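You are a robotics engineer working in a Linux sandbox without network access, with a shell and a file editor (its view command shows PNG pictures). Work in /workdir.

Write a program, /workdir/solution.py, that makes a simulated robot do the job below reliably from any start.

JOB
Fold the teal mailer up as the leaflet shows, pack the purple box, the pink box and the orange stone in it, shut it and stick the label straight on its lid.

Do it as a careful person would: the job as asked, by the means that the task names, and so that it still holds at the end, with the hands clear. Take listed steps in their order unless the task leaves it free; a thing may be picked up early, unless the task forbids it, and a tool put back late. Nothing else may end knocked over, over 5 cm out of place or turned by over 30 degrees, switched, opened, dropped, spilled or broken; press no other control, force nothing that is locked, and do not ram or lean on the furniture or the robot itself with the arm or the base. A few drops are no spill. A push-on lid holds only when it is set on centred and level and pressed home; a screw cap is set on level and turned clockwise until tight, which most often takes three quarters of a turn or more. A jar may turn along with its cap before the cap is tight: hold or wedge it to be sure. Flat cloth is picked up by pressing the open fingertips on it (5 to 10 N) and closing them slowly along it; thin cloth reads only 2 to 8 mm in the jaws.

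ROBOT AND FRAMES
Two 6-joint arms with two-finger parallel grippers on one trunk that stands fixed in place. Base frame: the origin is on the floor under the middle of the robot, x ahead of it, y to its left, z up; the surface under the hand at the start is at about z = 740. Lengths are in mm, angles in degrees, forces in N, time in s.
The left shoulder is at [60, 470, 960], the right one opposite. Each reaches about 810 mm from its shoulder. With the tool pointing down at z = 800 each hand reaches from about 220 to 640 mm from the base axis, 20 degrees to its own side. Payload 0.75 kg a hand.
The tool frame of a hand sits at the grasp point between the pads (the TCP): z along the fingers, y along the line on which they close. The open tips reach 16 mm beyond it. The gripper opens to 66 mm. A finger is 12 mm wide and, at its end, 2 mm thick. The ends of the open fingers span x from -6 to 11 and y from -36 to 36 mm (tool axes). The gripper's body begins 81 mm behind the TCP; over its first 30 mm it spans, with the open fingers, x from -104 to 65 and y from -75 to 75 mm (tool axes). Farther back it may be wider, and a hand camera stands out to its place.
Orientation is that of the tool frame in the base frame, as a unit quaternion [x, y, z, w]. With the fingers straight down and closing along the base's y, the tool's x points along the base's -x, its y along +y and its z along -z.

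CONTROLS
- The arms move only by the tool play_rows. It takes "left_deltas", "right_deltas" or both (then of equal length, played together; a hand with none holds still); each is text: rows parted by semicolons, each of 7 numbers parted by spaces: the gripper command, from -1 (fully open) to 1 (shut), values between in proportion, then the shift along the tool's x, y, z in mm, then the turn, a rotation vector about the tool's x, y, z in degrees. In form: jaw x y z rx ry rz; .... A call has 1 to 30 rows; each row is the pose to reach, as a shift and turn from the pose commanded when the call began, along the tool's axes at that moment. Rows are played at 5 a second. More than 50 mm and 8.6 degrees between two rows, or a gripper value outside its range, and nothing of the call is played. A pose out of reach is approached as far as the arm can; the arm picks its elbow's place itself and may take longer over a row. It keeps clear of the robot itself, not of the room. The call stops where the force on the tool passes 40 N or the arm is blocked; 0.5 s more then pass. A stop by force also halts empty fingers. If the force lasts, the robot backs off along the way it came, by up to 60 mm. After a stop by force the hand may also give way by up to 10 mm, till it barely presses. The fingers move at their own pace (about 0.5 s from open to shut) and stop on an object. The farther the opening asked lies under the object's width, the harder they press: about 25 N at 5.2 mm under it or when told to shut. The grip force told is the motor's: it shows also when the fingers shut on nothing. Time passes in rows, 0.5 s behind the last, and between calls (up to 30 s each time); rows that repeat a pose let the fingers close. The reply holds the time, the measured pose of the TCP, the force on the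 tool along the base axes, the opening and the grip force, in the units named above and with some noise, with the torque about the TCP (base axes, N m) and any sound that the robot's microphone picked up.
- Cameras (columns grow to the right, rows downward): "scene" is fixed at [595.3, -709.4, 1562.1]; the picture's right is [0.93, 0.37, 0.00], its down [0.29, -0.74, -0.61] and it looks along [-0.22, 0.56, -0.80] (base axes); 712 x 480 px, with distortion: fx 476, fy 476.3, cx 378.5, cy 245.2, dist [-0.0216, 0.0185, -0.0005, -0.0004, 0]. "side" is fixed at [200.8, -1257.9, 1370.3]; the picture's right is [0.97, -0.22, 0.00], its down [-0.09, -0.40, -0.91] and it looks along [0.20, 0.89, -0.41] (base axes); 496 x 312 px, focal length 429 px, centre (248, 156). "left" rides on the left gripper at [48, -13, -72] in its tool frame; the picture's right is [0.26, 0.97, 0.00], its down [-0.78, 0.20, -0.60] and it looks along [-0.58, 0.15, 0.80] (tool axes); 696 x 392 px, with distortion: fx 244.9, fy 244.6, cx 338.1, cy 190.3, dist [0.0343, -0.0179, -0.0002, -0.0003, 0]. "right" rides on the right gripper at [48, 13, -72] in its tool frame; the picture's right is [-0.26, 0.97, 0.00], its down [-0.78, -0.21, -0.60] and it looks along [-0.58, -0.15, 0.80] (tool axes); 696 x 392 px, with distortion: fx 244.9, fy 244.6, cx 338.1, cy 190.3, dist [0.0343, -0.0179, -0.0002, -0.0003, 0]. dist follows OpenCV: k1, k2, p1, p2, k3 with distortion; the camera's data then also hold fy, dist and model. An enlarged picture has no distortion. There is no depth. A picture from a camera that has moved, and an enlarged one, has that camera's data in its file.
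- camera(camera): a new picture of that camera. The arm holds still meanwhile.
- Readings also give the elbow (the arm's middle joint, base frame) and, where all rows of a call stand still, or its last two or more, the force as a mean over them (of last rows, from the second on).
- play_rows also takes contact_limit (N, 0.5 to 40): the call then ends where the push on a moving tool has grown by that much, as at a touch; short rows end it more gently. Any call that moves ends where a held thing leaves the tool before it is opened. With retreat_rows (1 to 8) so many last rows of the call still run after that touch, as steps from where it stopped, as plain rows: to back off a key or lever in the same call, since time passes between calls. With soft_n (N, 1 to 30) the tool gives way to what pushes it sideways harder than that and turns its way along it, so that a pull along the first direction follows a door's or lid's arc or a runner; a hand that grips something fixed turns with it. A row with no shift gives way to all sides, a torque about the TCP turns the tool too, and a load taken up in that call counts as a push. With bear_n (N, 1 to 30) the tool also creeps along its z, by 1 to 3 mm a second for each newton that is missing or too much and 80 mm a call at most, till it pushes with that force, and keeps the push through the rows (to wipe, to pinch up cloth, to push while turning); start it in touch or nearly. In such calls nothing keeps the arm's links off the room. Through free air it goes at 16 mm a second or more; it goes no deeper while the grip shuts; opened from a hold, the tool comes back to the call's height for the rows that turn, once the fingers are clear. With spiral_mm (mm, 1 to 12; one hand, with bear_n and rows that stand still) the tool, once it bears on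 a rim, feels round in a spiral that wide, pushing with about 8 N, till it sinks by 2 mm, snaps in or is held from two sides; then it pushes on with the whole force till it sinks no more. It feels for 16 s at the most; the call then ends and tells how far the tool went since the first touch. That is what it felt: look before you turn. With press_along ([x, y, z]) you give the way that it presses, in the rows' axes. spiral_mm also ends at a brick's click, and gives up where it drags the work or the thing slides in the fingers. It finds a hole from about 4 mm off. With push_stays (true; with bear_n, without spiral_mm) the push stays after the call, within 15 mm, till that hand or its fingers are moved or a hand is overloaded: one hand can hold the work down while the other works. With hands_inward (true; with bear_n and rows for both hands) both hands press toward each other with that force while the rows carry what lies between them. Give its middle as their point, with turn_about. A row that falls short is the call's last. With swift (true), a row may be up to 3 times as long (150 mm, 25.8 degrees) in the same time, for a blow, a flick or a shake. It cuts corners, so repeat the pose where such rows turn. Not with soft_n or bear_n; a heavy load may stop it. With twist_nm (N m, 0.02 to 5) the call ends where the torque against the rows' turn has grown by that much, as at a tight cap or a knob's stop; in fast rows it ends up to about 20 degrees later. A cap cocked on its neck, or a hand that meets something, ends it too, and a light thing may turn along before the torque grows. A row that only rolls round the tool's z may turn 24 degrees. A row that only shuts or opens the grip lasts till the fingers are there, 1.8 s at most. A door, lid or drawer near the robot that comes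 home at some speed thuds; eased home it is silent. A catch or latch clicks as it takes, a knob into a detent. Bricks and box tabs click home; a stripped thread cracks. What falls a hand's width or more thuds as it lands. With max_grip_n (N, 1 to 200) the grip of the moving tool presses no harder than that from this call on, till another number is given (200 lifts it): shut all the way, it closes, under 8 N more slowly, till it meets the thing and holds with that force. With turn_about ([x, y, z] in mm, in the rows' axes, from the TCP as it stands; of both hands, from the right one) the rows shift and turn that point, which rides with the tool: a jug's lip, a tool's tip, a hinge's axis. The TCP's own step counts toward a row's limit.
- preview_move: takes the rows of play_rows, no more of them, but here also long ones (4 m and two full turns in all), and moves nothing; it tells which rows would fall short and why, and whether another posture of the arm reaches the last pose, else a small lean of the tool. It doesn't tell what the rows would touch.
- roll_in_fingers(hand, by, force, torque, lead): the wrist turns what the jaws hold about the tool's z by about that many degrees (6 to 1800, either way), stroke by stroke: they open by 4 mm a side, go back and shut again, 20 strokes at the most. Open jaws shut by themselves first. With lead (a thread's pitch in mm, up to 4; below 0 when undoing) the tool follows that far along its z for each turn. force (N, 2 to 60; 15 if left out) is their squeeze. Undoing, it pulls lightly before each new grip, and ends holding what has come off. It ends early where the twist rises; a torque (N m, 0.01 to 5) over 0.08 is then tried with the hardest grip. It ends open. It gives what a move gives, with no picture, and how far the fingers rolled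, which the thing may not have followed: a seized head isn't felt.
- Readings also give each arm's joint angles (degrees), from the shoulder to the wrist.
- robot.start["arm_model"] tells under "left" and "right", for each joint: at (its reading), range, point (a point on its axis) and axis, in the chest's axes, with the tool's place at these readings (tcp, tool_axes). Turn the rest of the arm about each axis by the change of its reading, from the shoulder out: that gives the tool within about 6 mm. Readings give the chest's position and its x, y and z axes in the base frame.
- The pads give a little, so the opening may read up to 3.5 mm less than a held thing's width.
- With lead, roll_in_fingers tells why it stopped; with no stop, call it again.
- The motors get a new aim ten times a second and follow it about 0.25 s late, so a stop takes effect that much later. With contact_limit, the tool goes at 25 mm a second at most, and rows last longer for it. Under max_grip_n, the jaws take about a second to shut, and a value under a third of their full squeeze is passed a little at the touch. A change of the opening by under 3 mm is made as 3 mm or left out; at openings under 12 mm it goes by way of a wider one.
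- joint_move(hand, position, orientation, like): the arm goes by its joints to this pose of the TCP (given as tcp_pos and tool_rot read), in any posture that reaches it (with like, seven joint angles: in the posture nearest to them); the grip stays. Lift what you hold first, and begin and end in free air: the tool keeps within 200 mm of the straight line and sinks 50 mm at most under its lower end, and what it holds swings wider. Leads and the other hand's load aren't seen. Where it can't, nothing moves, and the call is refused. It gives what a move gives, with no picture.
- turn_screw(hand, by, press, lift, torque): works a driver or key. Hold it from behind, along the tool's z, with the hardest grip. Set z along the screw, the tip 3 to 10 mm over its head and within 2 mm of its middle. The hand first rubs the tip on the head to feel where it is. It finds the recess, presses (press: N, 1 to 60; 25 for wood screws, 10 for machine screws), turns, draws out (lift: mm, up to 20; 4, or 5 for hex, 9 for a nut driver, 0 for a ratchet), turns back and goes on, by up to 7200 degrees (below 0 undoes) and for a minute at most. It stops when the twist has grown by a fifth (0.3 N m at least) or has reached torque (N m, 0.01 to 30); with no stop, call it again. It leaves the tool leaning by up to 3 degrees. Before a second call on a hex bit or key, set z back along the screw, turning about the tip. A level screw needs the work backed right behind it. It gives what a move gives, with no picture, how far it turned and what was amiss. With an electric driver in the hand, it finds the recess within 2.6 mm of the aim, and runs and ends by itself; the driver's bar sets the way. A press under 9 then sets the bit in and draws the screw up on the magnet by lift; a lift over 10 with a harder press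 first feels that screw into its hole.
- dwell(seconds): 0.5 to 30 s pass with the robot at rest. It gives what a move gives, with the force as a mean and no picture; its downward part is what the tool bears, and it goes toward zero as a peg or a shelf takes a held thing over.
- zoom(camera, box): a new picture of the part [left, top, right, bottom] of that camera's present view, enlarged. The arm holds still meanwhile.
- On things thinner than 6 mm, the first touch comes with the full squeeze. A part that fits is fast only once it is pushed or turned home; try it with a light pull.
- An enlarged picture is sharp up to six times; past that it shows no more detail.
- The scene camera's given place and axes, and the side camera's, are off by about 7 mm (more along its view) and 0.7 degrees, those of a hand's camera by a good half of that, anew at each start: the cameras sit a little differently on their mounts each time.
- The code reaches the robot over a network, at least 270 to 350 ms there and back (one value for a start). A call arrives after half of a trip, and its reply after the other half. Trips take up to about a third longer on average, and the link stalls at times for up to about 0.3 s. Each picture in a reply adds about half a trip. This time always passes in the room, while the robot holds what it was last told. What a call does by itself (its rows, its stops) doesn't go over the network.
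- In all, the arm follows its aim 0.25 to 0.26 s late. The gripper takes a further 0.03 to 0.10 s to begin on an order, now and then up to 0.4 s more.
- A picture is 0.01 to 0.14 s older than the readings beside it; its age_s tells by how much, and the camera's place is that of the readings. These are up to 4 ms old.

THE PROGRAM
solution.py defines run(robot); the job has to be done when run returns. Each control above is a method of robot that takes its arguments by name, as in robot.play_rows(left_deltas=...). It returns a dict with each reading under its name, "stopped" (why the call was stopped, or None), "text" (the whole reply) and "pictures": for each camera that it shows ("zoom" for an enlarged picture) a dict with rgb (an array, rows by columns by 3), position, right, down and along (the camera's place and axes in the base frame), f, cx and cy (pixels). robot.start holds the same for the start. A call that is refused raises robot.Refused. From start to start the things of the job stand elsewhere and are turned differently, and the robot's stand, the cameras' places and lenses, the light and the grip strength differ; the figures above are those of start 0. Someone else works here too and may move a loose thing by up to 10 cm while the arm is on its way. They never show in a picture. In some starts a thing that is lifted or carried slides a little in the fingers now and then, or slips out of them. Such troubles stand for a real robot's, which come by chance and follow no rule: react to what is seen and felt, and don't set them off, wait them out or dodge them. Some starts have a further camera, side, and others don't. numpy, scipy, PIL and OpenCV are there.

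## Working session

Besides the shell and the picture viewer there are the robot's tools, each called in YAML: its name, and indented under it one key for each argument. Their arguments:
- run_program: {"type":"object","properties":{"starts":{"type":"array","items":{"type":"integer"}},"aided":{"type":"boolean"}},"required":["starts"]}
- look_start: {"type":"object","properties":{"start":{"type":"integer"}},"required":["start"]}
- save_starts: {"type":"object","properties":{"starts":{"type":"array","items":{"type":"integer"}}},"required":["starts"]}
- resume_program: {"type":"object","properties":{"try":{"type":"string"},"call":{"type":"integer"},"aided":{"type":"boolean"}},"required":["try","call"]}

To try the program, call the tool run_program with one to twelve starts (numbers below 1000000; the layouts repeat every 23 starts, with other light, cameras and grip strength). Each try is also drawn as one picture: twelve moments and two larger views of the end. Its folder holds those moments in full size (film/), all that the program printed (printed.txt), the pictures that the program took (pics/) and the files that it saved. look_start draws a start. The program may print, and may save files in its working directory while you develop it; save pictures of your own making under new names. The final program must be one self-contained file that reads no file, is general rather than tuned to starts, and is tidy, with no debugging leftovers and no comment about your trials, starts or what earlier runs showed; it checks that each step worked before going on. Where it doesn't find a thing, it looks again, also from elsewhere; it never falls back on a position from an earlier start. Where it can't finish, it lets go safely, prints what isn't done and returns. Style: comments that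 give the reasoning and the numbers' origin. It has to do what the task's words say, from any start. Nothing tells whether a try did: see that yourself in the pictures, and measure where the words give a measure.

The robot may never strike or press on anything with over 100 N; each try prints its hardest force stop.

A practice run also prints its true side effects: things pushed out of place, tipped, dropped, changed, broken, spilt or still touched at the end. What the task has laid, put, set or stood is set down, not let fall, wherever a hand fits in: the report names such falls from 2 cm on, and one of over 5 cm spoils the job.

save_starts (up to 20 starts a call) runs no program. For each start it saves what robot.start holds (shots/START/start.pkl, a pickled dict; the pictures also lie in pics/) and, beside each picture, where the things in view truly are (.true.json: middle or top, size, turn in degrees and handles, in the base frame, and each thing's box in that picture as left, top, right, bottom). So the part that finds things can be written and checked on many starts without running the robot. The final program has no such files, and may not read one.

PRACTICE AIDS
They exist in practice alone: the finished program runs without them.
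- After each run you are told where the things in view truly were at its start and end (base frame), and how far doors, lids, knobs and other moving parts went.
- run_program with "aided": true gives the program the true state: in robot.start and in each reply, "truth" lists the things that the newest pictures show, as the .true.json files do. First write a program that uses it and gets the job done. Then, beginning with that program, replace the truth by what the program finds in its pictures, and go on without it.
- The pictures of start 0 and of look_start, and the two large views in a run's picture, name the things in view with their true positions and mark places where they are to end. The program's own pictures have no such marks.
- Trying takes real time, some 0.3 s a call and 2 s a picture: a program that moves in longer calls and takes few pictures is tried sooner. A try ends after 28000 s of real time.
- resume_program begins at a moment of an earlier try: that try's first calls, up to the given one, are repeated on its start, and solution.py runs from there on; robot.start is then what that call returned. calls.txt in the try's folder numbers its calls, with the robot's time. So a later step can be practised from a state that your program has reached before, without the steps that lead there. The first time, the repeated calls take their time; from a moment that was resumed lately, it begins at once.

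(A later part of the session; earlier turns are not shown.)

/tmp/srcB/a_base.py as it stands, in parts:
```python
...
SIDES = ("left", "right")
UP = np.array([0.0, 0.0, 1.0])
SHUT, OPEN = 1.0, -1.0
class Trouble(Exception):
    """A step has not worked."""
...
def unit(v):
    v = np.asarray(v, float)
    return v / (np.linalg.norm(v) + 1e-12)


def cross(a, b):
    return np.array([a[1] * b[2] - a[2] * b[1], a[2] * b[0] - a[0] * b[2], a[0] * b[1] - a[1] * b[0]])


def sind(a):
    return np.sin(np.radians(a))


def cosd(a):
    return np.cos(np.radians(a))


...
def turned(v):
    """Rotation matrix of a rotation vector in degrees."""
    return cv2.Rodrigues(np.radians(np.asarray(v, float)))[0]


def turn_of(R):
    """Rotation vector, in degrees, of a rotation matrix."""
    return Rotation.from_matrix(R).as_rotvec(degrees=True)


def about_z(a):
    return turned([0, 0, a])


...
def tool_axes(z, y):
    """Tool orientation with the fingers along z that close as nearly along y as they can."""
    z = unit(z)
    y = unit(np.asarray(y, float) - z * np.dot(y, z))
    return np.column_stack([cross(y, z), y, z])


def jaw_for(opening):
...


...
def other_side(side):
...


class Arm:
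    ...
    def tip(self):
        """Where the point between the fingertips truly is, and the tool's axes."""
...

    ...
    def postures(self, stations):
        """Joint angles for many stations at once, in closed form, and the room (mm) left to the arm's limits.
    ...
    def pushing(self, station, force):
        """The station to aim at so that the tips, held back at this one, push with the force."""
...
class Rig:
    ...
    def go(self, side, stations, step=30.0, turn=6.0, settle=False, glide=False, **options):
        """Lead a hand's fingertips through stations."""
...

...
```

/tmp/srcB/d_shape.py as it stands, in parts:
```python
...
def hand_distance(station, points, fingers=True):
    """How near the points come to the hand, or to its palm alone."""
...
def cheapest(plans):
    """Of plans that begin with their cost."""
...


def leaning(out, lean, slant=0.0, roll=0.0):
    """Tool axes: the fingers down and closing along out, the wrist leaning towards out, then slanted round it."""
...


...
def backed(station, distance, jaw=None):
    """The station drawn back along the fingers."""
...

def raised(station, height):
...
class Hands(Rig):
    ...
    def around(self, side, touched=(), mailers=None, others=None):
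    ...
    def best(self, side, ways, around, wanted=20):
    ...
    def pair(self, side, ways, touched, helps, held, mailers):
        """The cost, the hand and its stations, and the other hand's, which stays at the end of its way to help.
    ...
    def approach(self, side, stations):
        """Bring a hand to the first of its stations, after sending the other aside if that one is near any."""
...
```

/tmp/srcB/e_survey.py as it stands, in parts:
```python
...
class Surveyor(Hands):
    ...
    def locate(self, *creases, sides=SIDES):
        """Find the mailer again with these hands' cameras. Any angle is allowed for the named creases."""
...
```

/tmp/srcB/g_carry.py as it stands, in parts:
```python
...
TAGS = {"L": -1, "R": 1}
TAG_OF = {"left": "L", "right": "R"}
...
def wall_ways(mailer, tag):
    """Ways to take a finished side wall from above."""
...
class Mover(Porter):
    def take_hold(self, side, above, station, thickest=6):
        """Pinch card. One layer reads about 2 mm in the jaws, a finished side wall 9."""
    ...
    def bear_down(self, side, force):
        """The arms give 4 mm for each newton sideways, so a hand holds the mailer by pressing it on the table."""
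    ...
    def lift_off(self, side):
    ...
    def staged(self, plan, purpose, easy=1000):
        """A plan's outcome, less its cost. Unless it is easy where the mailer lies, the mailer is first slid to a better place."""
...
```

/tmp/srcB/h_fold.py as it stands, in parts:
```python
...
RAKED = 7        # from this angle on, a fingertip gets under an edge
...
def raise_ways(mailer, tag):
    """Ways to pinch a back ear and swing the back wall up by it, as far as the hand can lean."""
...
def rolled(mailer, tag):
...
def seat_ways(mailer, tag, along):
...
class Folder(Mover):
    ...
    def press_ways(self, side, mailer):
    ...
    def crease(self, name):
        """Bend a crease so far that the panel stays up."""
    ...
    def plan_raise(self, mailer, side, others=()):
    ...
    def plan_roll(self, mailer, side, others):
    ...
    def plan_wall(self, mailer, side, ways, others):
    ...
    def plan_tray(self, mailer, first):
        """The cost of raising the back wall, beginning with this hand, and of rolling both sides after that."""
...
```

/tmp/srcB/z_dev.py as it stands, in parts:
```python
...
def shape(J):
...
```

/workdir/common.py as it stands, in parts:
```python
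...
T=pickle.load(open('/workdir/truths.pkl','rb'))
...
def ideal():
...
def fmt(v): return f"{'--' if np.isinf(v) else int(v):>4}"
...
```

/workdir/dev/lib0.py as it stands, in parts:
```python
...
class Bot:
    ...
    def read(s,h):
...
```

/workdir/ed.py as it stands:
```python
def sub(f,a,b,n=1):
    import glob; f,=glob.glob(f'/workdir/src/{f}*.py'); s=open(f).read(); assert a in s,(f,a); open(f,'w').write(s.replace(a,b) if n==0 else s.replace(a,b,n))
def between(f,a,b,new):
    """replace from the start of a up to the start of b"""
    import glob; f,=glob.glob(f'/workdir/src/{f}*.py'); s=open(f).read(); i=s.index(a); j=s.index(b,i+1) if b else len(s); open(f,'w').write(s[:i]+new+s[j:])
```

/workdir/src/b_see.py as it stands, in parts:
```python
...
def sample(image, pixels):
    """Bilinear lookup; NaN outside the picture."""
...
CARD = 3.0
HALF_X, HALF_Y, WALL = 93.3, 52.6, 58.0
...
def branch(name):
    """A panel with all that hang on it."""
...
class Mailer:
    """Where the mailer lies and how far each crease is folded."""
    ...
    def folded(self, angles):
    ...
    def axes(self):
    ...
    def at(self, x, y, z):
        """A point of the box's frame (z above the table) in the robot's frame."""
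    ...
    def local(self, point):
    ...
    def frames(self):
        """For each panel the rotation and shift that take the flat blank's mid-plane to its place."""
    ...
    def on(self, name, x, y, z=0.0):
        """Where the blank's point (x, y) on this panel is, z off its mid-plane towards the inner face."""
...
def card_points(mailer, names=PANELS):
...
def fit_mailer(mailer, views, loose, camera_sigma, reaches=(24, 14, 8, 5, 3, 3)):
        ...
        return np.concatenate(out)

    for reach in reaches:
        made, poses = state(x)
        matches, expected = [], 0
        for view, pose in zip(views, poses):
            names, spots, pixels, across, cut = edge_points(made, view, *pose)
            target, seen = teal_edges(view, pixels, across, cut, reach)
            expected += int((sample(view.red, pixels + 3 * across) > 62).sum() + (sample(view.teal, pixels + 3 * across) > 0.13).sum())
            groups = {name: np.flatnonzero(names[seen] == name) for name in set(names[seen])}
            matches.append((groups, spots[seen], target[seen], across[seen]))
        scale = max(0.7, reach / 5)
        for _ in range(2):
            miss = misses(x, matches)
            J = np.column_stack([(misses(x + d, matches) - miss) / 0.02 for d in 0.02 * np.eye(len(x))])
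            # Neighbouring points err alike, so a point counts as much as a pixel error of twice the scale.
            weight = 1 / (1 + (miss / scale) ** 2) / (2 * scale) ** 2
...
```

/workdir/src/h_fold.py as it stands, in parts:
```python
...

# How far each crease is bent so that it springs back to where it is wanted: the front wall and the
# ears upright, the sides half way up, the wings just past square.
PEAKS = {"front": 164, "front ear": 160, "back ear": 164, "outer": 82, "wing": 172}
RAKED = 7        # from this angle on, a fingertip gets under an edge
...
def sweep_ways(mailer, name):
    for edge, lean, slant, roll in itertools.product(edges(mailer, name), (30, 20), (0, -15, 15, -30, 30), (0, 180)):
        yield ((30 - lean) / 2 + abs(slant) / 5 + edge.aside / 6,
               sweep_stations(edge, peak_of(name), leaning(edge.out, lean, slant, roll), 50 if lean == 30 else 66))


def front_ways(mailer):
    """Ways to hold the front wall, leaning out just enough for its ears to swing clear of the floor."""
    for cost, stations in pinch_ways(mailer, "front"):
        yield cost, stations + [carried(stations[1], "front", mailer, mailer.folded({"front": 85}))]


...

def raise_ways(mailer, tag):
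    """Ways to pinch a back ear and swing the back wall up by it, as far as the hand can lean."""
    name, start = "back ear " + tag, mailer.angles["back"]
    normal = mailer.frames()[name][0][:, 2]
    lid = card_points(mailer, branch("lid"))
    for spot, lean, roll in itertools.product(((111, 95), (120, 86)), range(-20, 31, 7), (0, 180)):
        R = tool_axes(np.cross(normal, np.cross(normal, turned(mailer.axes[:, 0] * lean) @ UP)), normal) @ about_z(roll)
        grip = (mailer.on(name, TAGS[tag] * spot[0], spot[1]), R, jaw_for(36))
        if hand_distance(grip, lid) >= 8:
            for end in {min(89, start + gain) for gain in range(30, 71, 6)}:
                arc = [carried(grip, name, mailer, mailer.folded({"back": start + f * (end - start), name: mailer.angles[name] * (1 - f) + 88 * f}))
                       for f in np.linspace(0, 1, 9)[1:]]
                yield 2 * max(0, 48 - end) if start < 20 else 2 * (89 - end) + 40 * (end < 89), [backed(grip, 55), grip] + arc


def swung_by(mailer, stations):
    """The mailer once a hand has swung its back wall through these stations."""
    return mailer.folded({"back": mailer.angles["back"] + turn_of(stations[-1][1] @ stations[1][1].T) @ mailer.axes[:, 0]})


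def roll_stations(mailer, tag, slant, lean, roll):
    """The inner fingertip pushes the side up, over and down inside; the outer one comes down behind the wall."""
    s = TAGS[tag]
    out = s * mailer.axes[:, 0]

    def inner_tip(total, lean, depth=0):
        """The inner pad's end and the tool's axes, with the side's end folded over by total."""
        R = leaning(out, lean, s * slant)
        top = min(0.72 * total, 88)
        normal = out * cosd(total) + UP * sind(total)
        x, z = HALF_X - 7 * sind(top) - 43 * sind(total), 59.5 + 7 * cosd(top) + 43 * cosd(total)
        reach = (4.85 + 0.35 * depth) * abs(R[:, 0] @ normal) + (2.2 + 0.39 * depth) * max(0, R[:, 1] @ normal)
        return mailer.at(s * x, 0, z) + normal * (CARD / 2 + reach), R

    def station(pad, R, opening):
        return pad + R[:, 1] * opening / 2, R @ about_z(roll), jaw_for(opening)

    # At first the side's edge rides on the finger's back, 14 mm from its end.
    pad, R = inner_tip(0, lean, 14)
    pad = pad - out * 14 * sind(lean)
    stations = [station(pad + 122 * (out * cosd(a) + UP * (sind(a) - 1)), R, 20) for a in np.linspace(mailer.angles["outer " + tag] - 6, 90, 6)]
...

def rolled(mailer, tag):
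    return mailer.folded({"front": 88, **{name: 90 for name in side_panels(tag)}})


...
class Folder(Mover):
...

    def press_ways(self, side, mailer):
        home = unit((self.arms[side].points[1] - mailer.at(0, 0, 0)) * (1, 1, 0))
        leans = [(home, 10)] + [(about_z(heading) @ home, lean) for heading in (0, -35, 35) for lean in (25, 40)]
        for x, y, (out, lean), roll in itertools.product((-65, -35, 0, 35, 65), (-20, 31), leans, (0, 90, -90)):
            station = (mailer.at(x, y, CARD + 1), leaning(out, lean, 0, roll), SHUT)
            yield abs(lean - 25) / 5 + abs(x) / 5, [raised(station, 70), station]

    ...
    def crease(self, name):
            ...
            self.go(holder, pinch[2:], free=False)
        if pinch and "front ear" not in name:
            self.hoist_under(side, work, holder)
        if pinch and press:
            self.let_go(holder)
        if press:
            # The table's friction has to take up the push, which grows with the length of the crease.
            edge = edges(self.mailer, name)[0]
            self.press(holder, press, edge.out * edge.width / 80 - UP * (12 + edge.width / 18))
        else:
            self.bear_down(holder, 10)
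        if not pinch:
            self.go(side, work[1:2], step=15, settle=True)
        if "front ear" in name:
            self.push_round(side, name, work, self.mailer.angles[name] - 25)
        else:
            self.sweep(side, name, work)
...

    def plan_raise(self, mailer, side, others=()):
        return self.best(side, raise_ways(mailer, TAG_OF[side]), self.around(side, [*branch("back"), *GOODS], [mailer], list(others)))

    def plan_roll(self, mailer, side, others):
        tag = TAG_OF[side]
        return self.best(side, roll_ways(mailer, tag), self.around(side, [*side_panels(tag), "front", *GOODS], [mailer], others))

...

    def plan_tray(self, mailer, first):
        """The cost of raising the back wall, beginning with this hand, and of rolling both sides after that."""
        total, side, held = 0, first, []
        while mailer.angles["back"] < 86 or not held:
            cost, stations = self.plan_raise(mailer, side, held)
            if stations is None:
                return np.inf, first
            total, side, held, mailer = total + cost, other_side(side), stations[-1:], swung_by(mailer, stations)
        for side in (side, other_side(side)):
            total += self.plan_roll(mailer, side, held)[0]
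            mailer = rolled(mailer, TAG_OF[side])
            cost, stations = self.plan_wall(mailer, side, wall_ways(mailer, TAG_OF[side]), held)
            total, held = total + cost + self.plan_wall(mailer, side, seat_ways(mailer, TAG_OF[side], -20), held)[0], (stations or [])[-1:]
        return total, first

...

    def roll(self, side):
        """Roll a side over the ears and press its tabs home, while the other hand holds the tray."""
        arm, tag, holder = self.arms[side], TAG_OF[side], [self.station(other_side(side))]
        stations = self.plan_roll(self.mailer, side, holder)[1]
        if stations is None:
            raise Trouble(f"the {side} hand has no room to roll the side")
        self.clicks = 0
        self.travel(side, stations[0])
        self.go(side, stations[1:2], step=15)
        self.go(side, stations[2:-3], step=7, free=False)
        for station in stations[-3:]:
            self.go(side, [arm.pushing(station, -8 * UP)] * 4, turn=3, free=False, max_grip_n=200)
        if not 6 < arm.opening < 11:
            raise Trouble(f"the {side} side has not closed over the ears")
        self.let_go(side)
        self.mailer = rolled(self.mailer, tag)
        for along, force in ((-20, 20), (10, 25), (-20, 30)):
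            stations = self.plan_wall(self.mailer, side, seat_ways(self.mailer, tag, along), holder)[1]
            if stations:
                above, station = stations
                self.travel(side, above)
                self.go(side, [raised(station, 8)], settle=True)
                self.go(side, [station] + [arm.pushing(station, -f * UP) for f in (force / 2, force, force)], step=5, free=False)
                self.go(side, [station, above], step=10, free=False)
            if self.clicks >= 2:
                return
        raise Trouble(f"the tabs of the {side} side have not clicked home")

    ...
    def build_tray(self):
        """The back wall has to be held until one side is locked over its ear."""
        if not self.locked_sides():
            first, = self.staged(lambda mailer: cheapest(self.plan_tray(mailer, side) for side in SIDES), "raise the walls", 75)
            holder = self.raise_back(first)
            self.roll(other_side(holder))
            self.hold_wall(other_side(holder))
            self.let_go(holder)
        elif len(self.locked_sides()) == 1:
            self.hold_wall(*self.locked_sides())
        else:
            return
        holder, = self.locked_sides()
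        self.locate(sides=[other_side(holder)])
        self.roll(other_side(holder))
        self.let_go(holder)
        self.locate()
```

```bash
cd /workdir && cat > /tmp/e2.py <<'E'
from ed import *
sub('b_see',"expected += int((sample(view.red, pixels + 3 * across) > 62).sum() + (sample(view.teal, pixels + 3 * across) > 0.13).sum())",
 "expected += int(((sample(view.red, pixels + 3 * across) > 62) | (sample(view.teal, pixels + 3 * across) > 0.13)).sum())")
sub('h_','"front": 164,','"front": 142,')
between('h_','# How far each crease is bent','PEAKS =','''# How far each crease is bent so that it springs back to where it is wanted: the ears upright, the sides
# half way up, the wings just past square. The front wall goes no farther, as its ears then meet the sides.
''')
sub('h_','''"""Ways to hold the front wall, leaning out just enough for its ears to swing clear of the floor."""''','''"""Ways to hold the front wall, nearly upright: left to itself it sinks back a little each time that it is held."""''')
sub('h_','{"front": 85}','{"front": 82}')
sub('h_','''        yield ((30 - lean) / 2 + abs(slant) / 5''','''        # A flat edge is only just caught by a steep finger, and tends to slide off it.
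        yield ((30 - lean) * (0.5 if mailer.angles[name] >= RAKED else 2) + abs(slant) / 5''')
sub('h_',"(12 + edge.width / 18)","(13 + edge.width / 36)")
between('h_','def raise_ways(','def rolled(','''def raise_ways(mailer, tag):
    """Ways to pinch a back ear and swing the back wall up by it. The hand turns with the ear as far as it
    can lean; from there on the ear turns between the pads, about a point 10 mm from their ends."""
    name, start = "back ear " + tag, mailer.angles["back"]
    shapes = [mailer.folded({"back": start + f * (91 - start), name: mailer.angles[name] * (1 - f) + 88 * f}) for f in np.linspace(0, 1, 11)]
    lids = [card_points(shape, ["back", *branch("lid")]) for shape in (shapes[0], shapes[-1])]

    def station(shape, lean, roll):
        normal = shape.frames()[name][0][:, 2]
        R = tool_axes(np.cross(normal, np.cross(normal, turned(mailer.axes[:, 0] * lean) @ UP)), normal) @ about_z(roll)
        return shape.on(name, TAGS[tag] * 126, 83) + 10 * R[:, 2], R, SHUT

    for first, last, roll in itertools.product(range(-20, 41, 10), (30, 40, 50), (0, 180)):
        if 0 <= last - first <= max(91 - start, 0):
            arc = [station(shape, min(first + shape.angles["back"] - start, last), roll) for shape in shapes]
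            grip = backed(arc[0], 0, jaw_for(36))
            if min(hand_distance(grip, lids[0]), hand_distance(arc[-1], lids[1])) >= 8:
                yield max(0, 55 - start - last + first) / 2 + abs(last - 40) / 5, [backed(grip, 55), grip] + arc[1:]


def roll_stations(mailer, tag, slant, lean, roll, swing):
    """The inner fingertip pushes the side up, over and down inside; the outer one comes down behind the wall.

    With a swing, the outer finger starts that far round towards the front wall. It pushes that wall upright
    just when the side's top closes over the ear, which then keeps it so."""
    s = TAGS[tag]
    out, rear = s * mailer.axes[:, 0], mailer.axes[:, 1]
    # On its way down the outer finger has to pass the front wall's brim, by 10 mm.
    brim = mailer.local(mailer.on("front", 0, -110))[1]
    along = max(-38, brim - 10 - 66 * (leaning(out, lean, s * slant) @ about_z(s * swing))[:, 1] @ rear) if swing else 0

    def inner_tip(total, lean, swing, depth=0):
        """The inner pad's end and the tool's axes, with the side's end folded over by total."""
        R = leaning(out, lean, s * slant) @ about_z(s * swing)
        top = min(0.72 * total, 88)
        normal = out * cosd(total) + UP * sind(total)
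        x, z = HALF_X - 7 * sind(top) - 43 * sind(total), 59.5 + 7 * cosd(top) + 43 * cosd(total)
        reach = (4.85 + 0.35 * depth) * abs(R[:, 0] @ normal) + (2.2 + 0.39 * depth) * max(0, R[:, 1] @ normal)
        return mailer.at(s * x, along, z) + normal * (CARD / 2 + reach), R

    def station(pad, R, opening):
        return pad + R[:, 1] * opening / 2, R @ about_z(roll), jaw_for(opening)

    def to_front(pad, R):
        """The outer finger aims 8 mm beyond the upright wall, as the arm gives that much."""
        opening = (mailer.local(pad)[1] + 54 + 4.85 * abs(R[:, 0] @ rear)) / -(R[:, 1] @ rear)
        return station(pad + 8 * rear, R, opening)

    def to_side(pad, R, spare):
        return station(pad, R, min(66, (95 + spare - s * mailer.local(pad)[0]) / (R[:, 1] @ out)))

    # At first the side's edge rides on the finger's back, 14 mm from its end.
    pad, R = inner_tip(0, lean, swing, 14)
    pad = pad - out * 14 * sind(lean)
    stations = [station(pad + 122 * (out * cosd(a) + UP * (sind(a) - 1)), R, 20) for a in np.linspace(mailer.angles["outer " + tag] - 6, 90, 6)]
    stations += [station(*inner_tip(total, lean, swing), opening) for total, opening in ((20, 45), (40, 66), (60, 66), (80, 66), (94, 66))]
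    if swing:
        stations += [to_front(*inner_tip(total, lean, swing)) for total in (94, 94, 94, 105, 118, 118)]
        stations += [station(*inner_tip(118, lean, swing * f), 66) for f in (1, 1, 0.67, 0.33)]
    for total, spare in ((118, 8), (129, 1), (140, 0), (152, 0), (162, 0)):
        stations.append(to_side(*inner_tip(total, np.interp(total, [118, 162], [lean, 4]), 0), spare))
    # Rocking the shut jaws lifts the tabs over the floor, then draws them into their slots.
    stations += [(mailer.at(s * 90, along, 18), leaning(out, lean, s * slant, roll), SHUT) for lean in (4, 8, -4)]
    return [raised(stations[0], 50)] + stations


def roll_ways(mailer, tag):
    swing = 0 if any(mailer.angles["inner " + t] > 75 for t in TAGS) else 60
    for slant, lean, roll in itertools.product((16, 10, 24), (12, 4, 20), (0, 180)):
        yield abs(slant - 16) / 4 + abs(lean - 12) / 4, roll_stations(mailer, tag, slant, lean, roll, swing)


''')
sub('h_','def press_ways(self, side, mailer):','def press_ways(self, side, mailer, depths=(-20, 31)):')
sub('h_','(-65, -35, 0, 35, 65), (-20, 31), leans','(-65, -35, 0, 35, 65), depths, leans')
between('h_','    def plan_raise(','    def plan_roll(','''    def plan_raise(self, mailer, side):
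        """This hand raises the back wall. The other holds the floor down, near the crease."""
        shapes = [mailer.folded({"back": a}) for a in np.linspace(mailer.angles["back"], 91, 4)]
        return self.pair(side, raise_ways(mailer, TAG_OF[side]), branch("back"), self.press_ways(other_side(side), mailer, (5, 25)), [], shapes)

''')
between('h_','    def plan_tray(','    def roll(','''    def plan_tray(self, mailer, holder):
        """This hand's raising of the back wall, with the cost of rolling both sides after that."""
        total, _, work, press = self.plan_raise(mailer, holder)
        mailer, held = mailer.folded({"back": 91}), (work or [])[-1:]
        for side in (other_side(holder), holder):
            if total < np.inf:
                total += self.plan_roll(mailer, side, held)[0]
                mailer = rolled(mailer, TAG_OF[side])
                cost, stations = self.plan_wall(mailer, side, wall_ways(mailer, TAG_OF[side]), held)
                total, held = total + cost + self.plan_wall(mailer, side, seat_ways(mailer, TAG_OF[side], -20), held)[0], (stations or [])[-1:]
        return total, holder, work, press

    def raise_back(self, side, work, press):
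        """Swing the back wall up till its ears stand on the floor, and keep hold of it."""
        arm, helper = self.arms[side], other_side(side)
        self.approach(side, work)
        self.take_hold(side, *work[:2])
        self.press(helper, press)
        # The crease takes some 3 N along the arc. Once the hand is in front of the crease, pressing down helps.
        angles = np.linspace(self.mailer.angles["back"], 91, len(work) - 1)[1:]
        arc = [arm.pushing(s, 3 * unit(s[0] - before[0]) - UP * np.interp(a, [45, 85], [0, 10])) for before, s, a in zip(work[1:], work[2:], angles)]
        turning = sum(np.linalg.norm(turn_of(s[1].T @ work[-1][1])) > 5 for s in work[1:])
        self.go(side, arc[:turning], turn=5, free=False)
        self.go(side, arc[turning:] + arc[-1:] * 3, step=4, free=False, max_grip_n=12)
        self.go(side, [arm.tip() + (SHUT,)], free=False, max_grip_n=200)
        self.bear_down(side, 15)
        self.lift_off(helper)
        self.mailer = self.mailer.folded({"back": 90})
        self.locate("back", sides=[helper])
        if self.mailer.angles["back"] < 85:
            raise Trouble("the back wall does not come upright")

''')
sub('h_','''            first, = self.staged(lambda mailer: cheapest(self.plan_tray(mailer, side) for side in SIDES), "raise the walls", 75)
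            holder = self.raise_back(first)
''','''            holder, work, press = self.staged(lambda mailer: cheapest(self.plan_tray(mailer, side) for side in SIDES), "raise the walls", 75)
            self.raise_back(holder, work, press)
''')
E
PYTHONPATH=. python3 /tmp/e2.py; cat > t6.py <<'E'
exec(open('/workdir/common.py').read())
J=ideal()
def desc(J,m,side,st,k=1):
    s=st[k]; q,room=J.arms[side].postures(st); return f"{m.local(s[0]).round()} z{(m.axes.T@s[1][:,2]).round(2).tolist()}"
A={'back ear L':86,'back ear R':86,'front':76,'front ear L':86,'front ear R':86,'outer L':35,'outer R':35}
for pl in ((380,30,-90),(405,60,-90),(380,120,-102),(355,60,-90),(380,180,-102),(405,0,-90)):
    m=J.mailer=Mailer(*pl).folded(A)
    for side in SIDES:
        t=time.time(); c,_,work,press=J.plan_tray(m,side); h=other_side(side)
        print(pl,side,fmt(c),'raise',fmt(J.plan_raise(m,side)[0]),fmt(J.best(side,raise_ways(m,TAG_OF[side]),J.around(side,branch('back'),[m],[]))[0]),*([] if work is None else [desc(J,m,side,work),desc(J,m,side,work,-1),desc(J,m,h,press),'roll',fmt(J.plan_roll(m.folded({'back':91}),h,work[-1:])[0])]),round(time.time()-t,1))
E
python3 t6.py; grep -n "def clear" -B2 -A75 src/f_goods.py | head -5; grep -n "    def " src/f_goods.py
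```

```text
(380, 30, -90) left   -- raise   --   -- 0.9
(380, 30, -90) right   -- raise   --   -- 0.9
(405, 60, -90) left   -- raise   --   -- 0.9
(405, 60, -90) right   -- raise   --   -- 0.8
(380, 120, -102) left   -- raise   --   -- 1.1
(380, 120, -102) right   -- raise   --   -- 0.8
(355, 60, -90) left   -- raise   --   -- 0.8
(355, 60, -90) right   -- raise   --   -- 0.8
(380, 180, -102) left   -- raise   --   -- 0.8
(380, 180, -102) right   -- raise   --   -- 0.9
(405, 0, -90) left   -- raise   --   -- 0.9
(405, 0, -90) right   -- raise   --   -- 0.8
150-                self.put_aside(name, card_points(self.mailer))
151-
152:    def clear(self, points):
153-        """Put aside the goods that lie on the table within 20 mm of these points."""
154-        points = points[points[:, 2] < TABLE + 45]
28:    def on_table(self, points):
33:    def recognise(self, view, name):
41:    def spot(self, name):
51:    def plan_shift(self, name, berth, start=None):
54:    def shift(self, name, berth):
94:    def room_round(self, name, thing):
99:    def shove_ways(self, name):
114:    def shove(self, name):
124:    def put_aside(self, name, points, onward=None):
146:    def fetch(self):
152:    def clear(self, points):
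```

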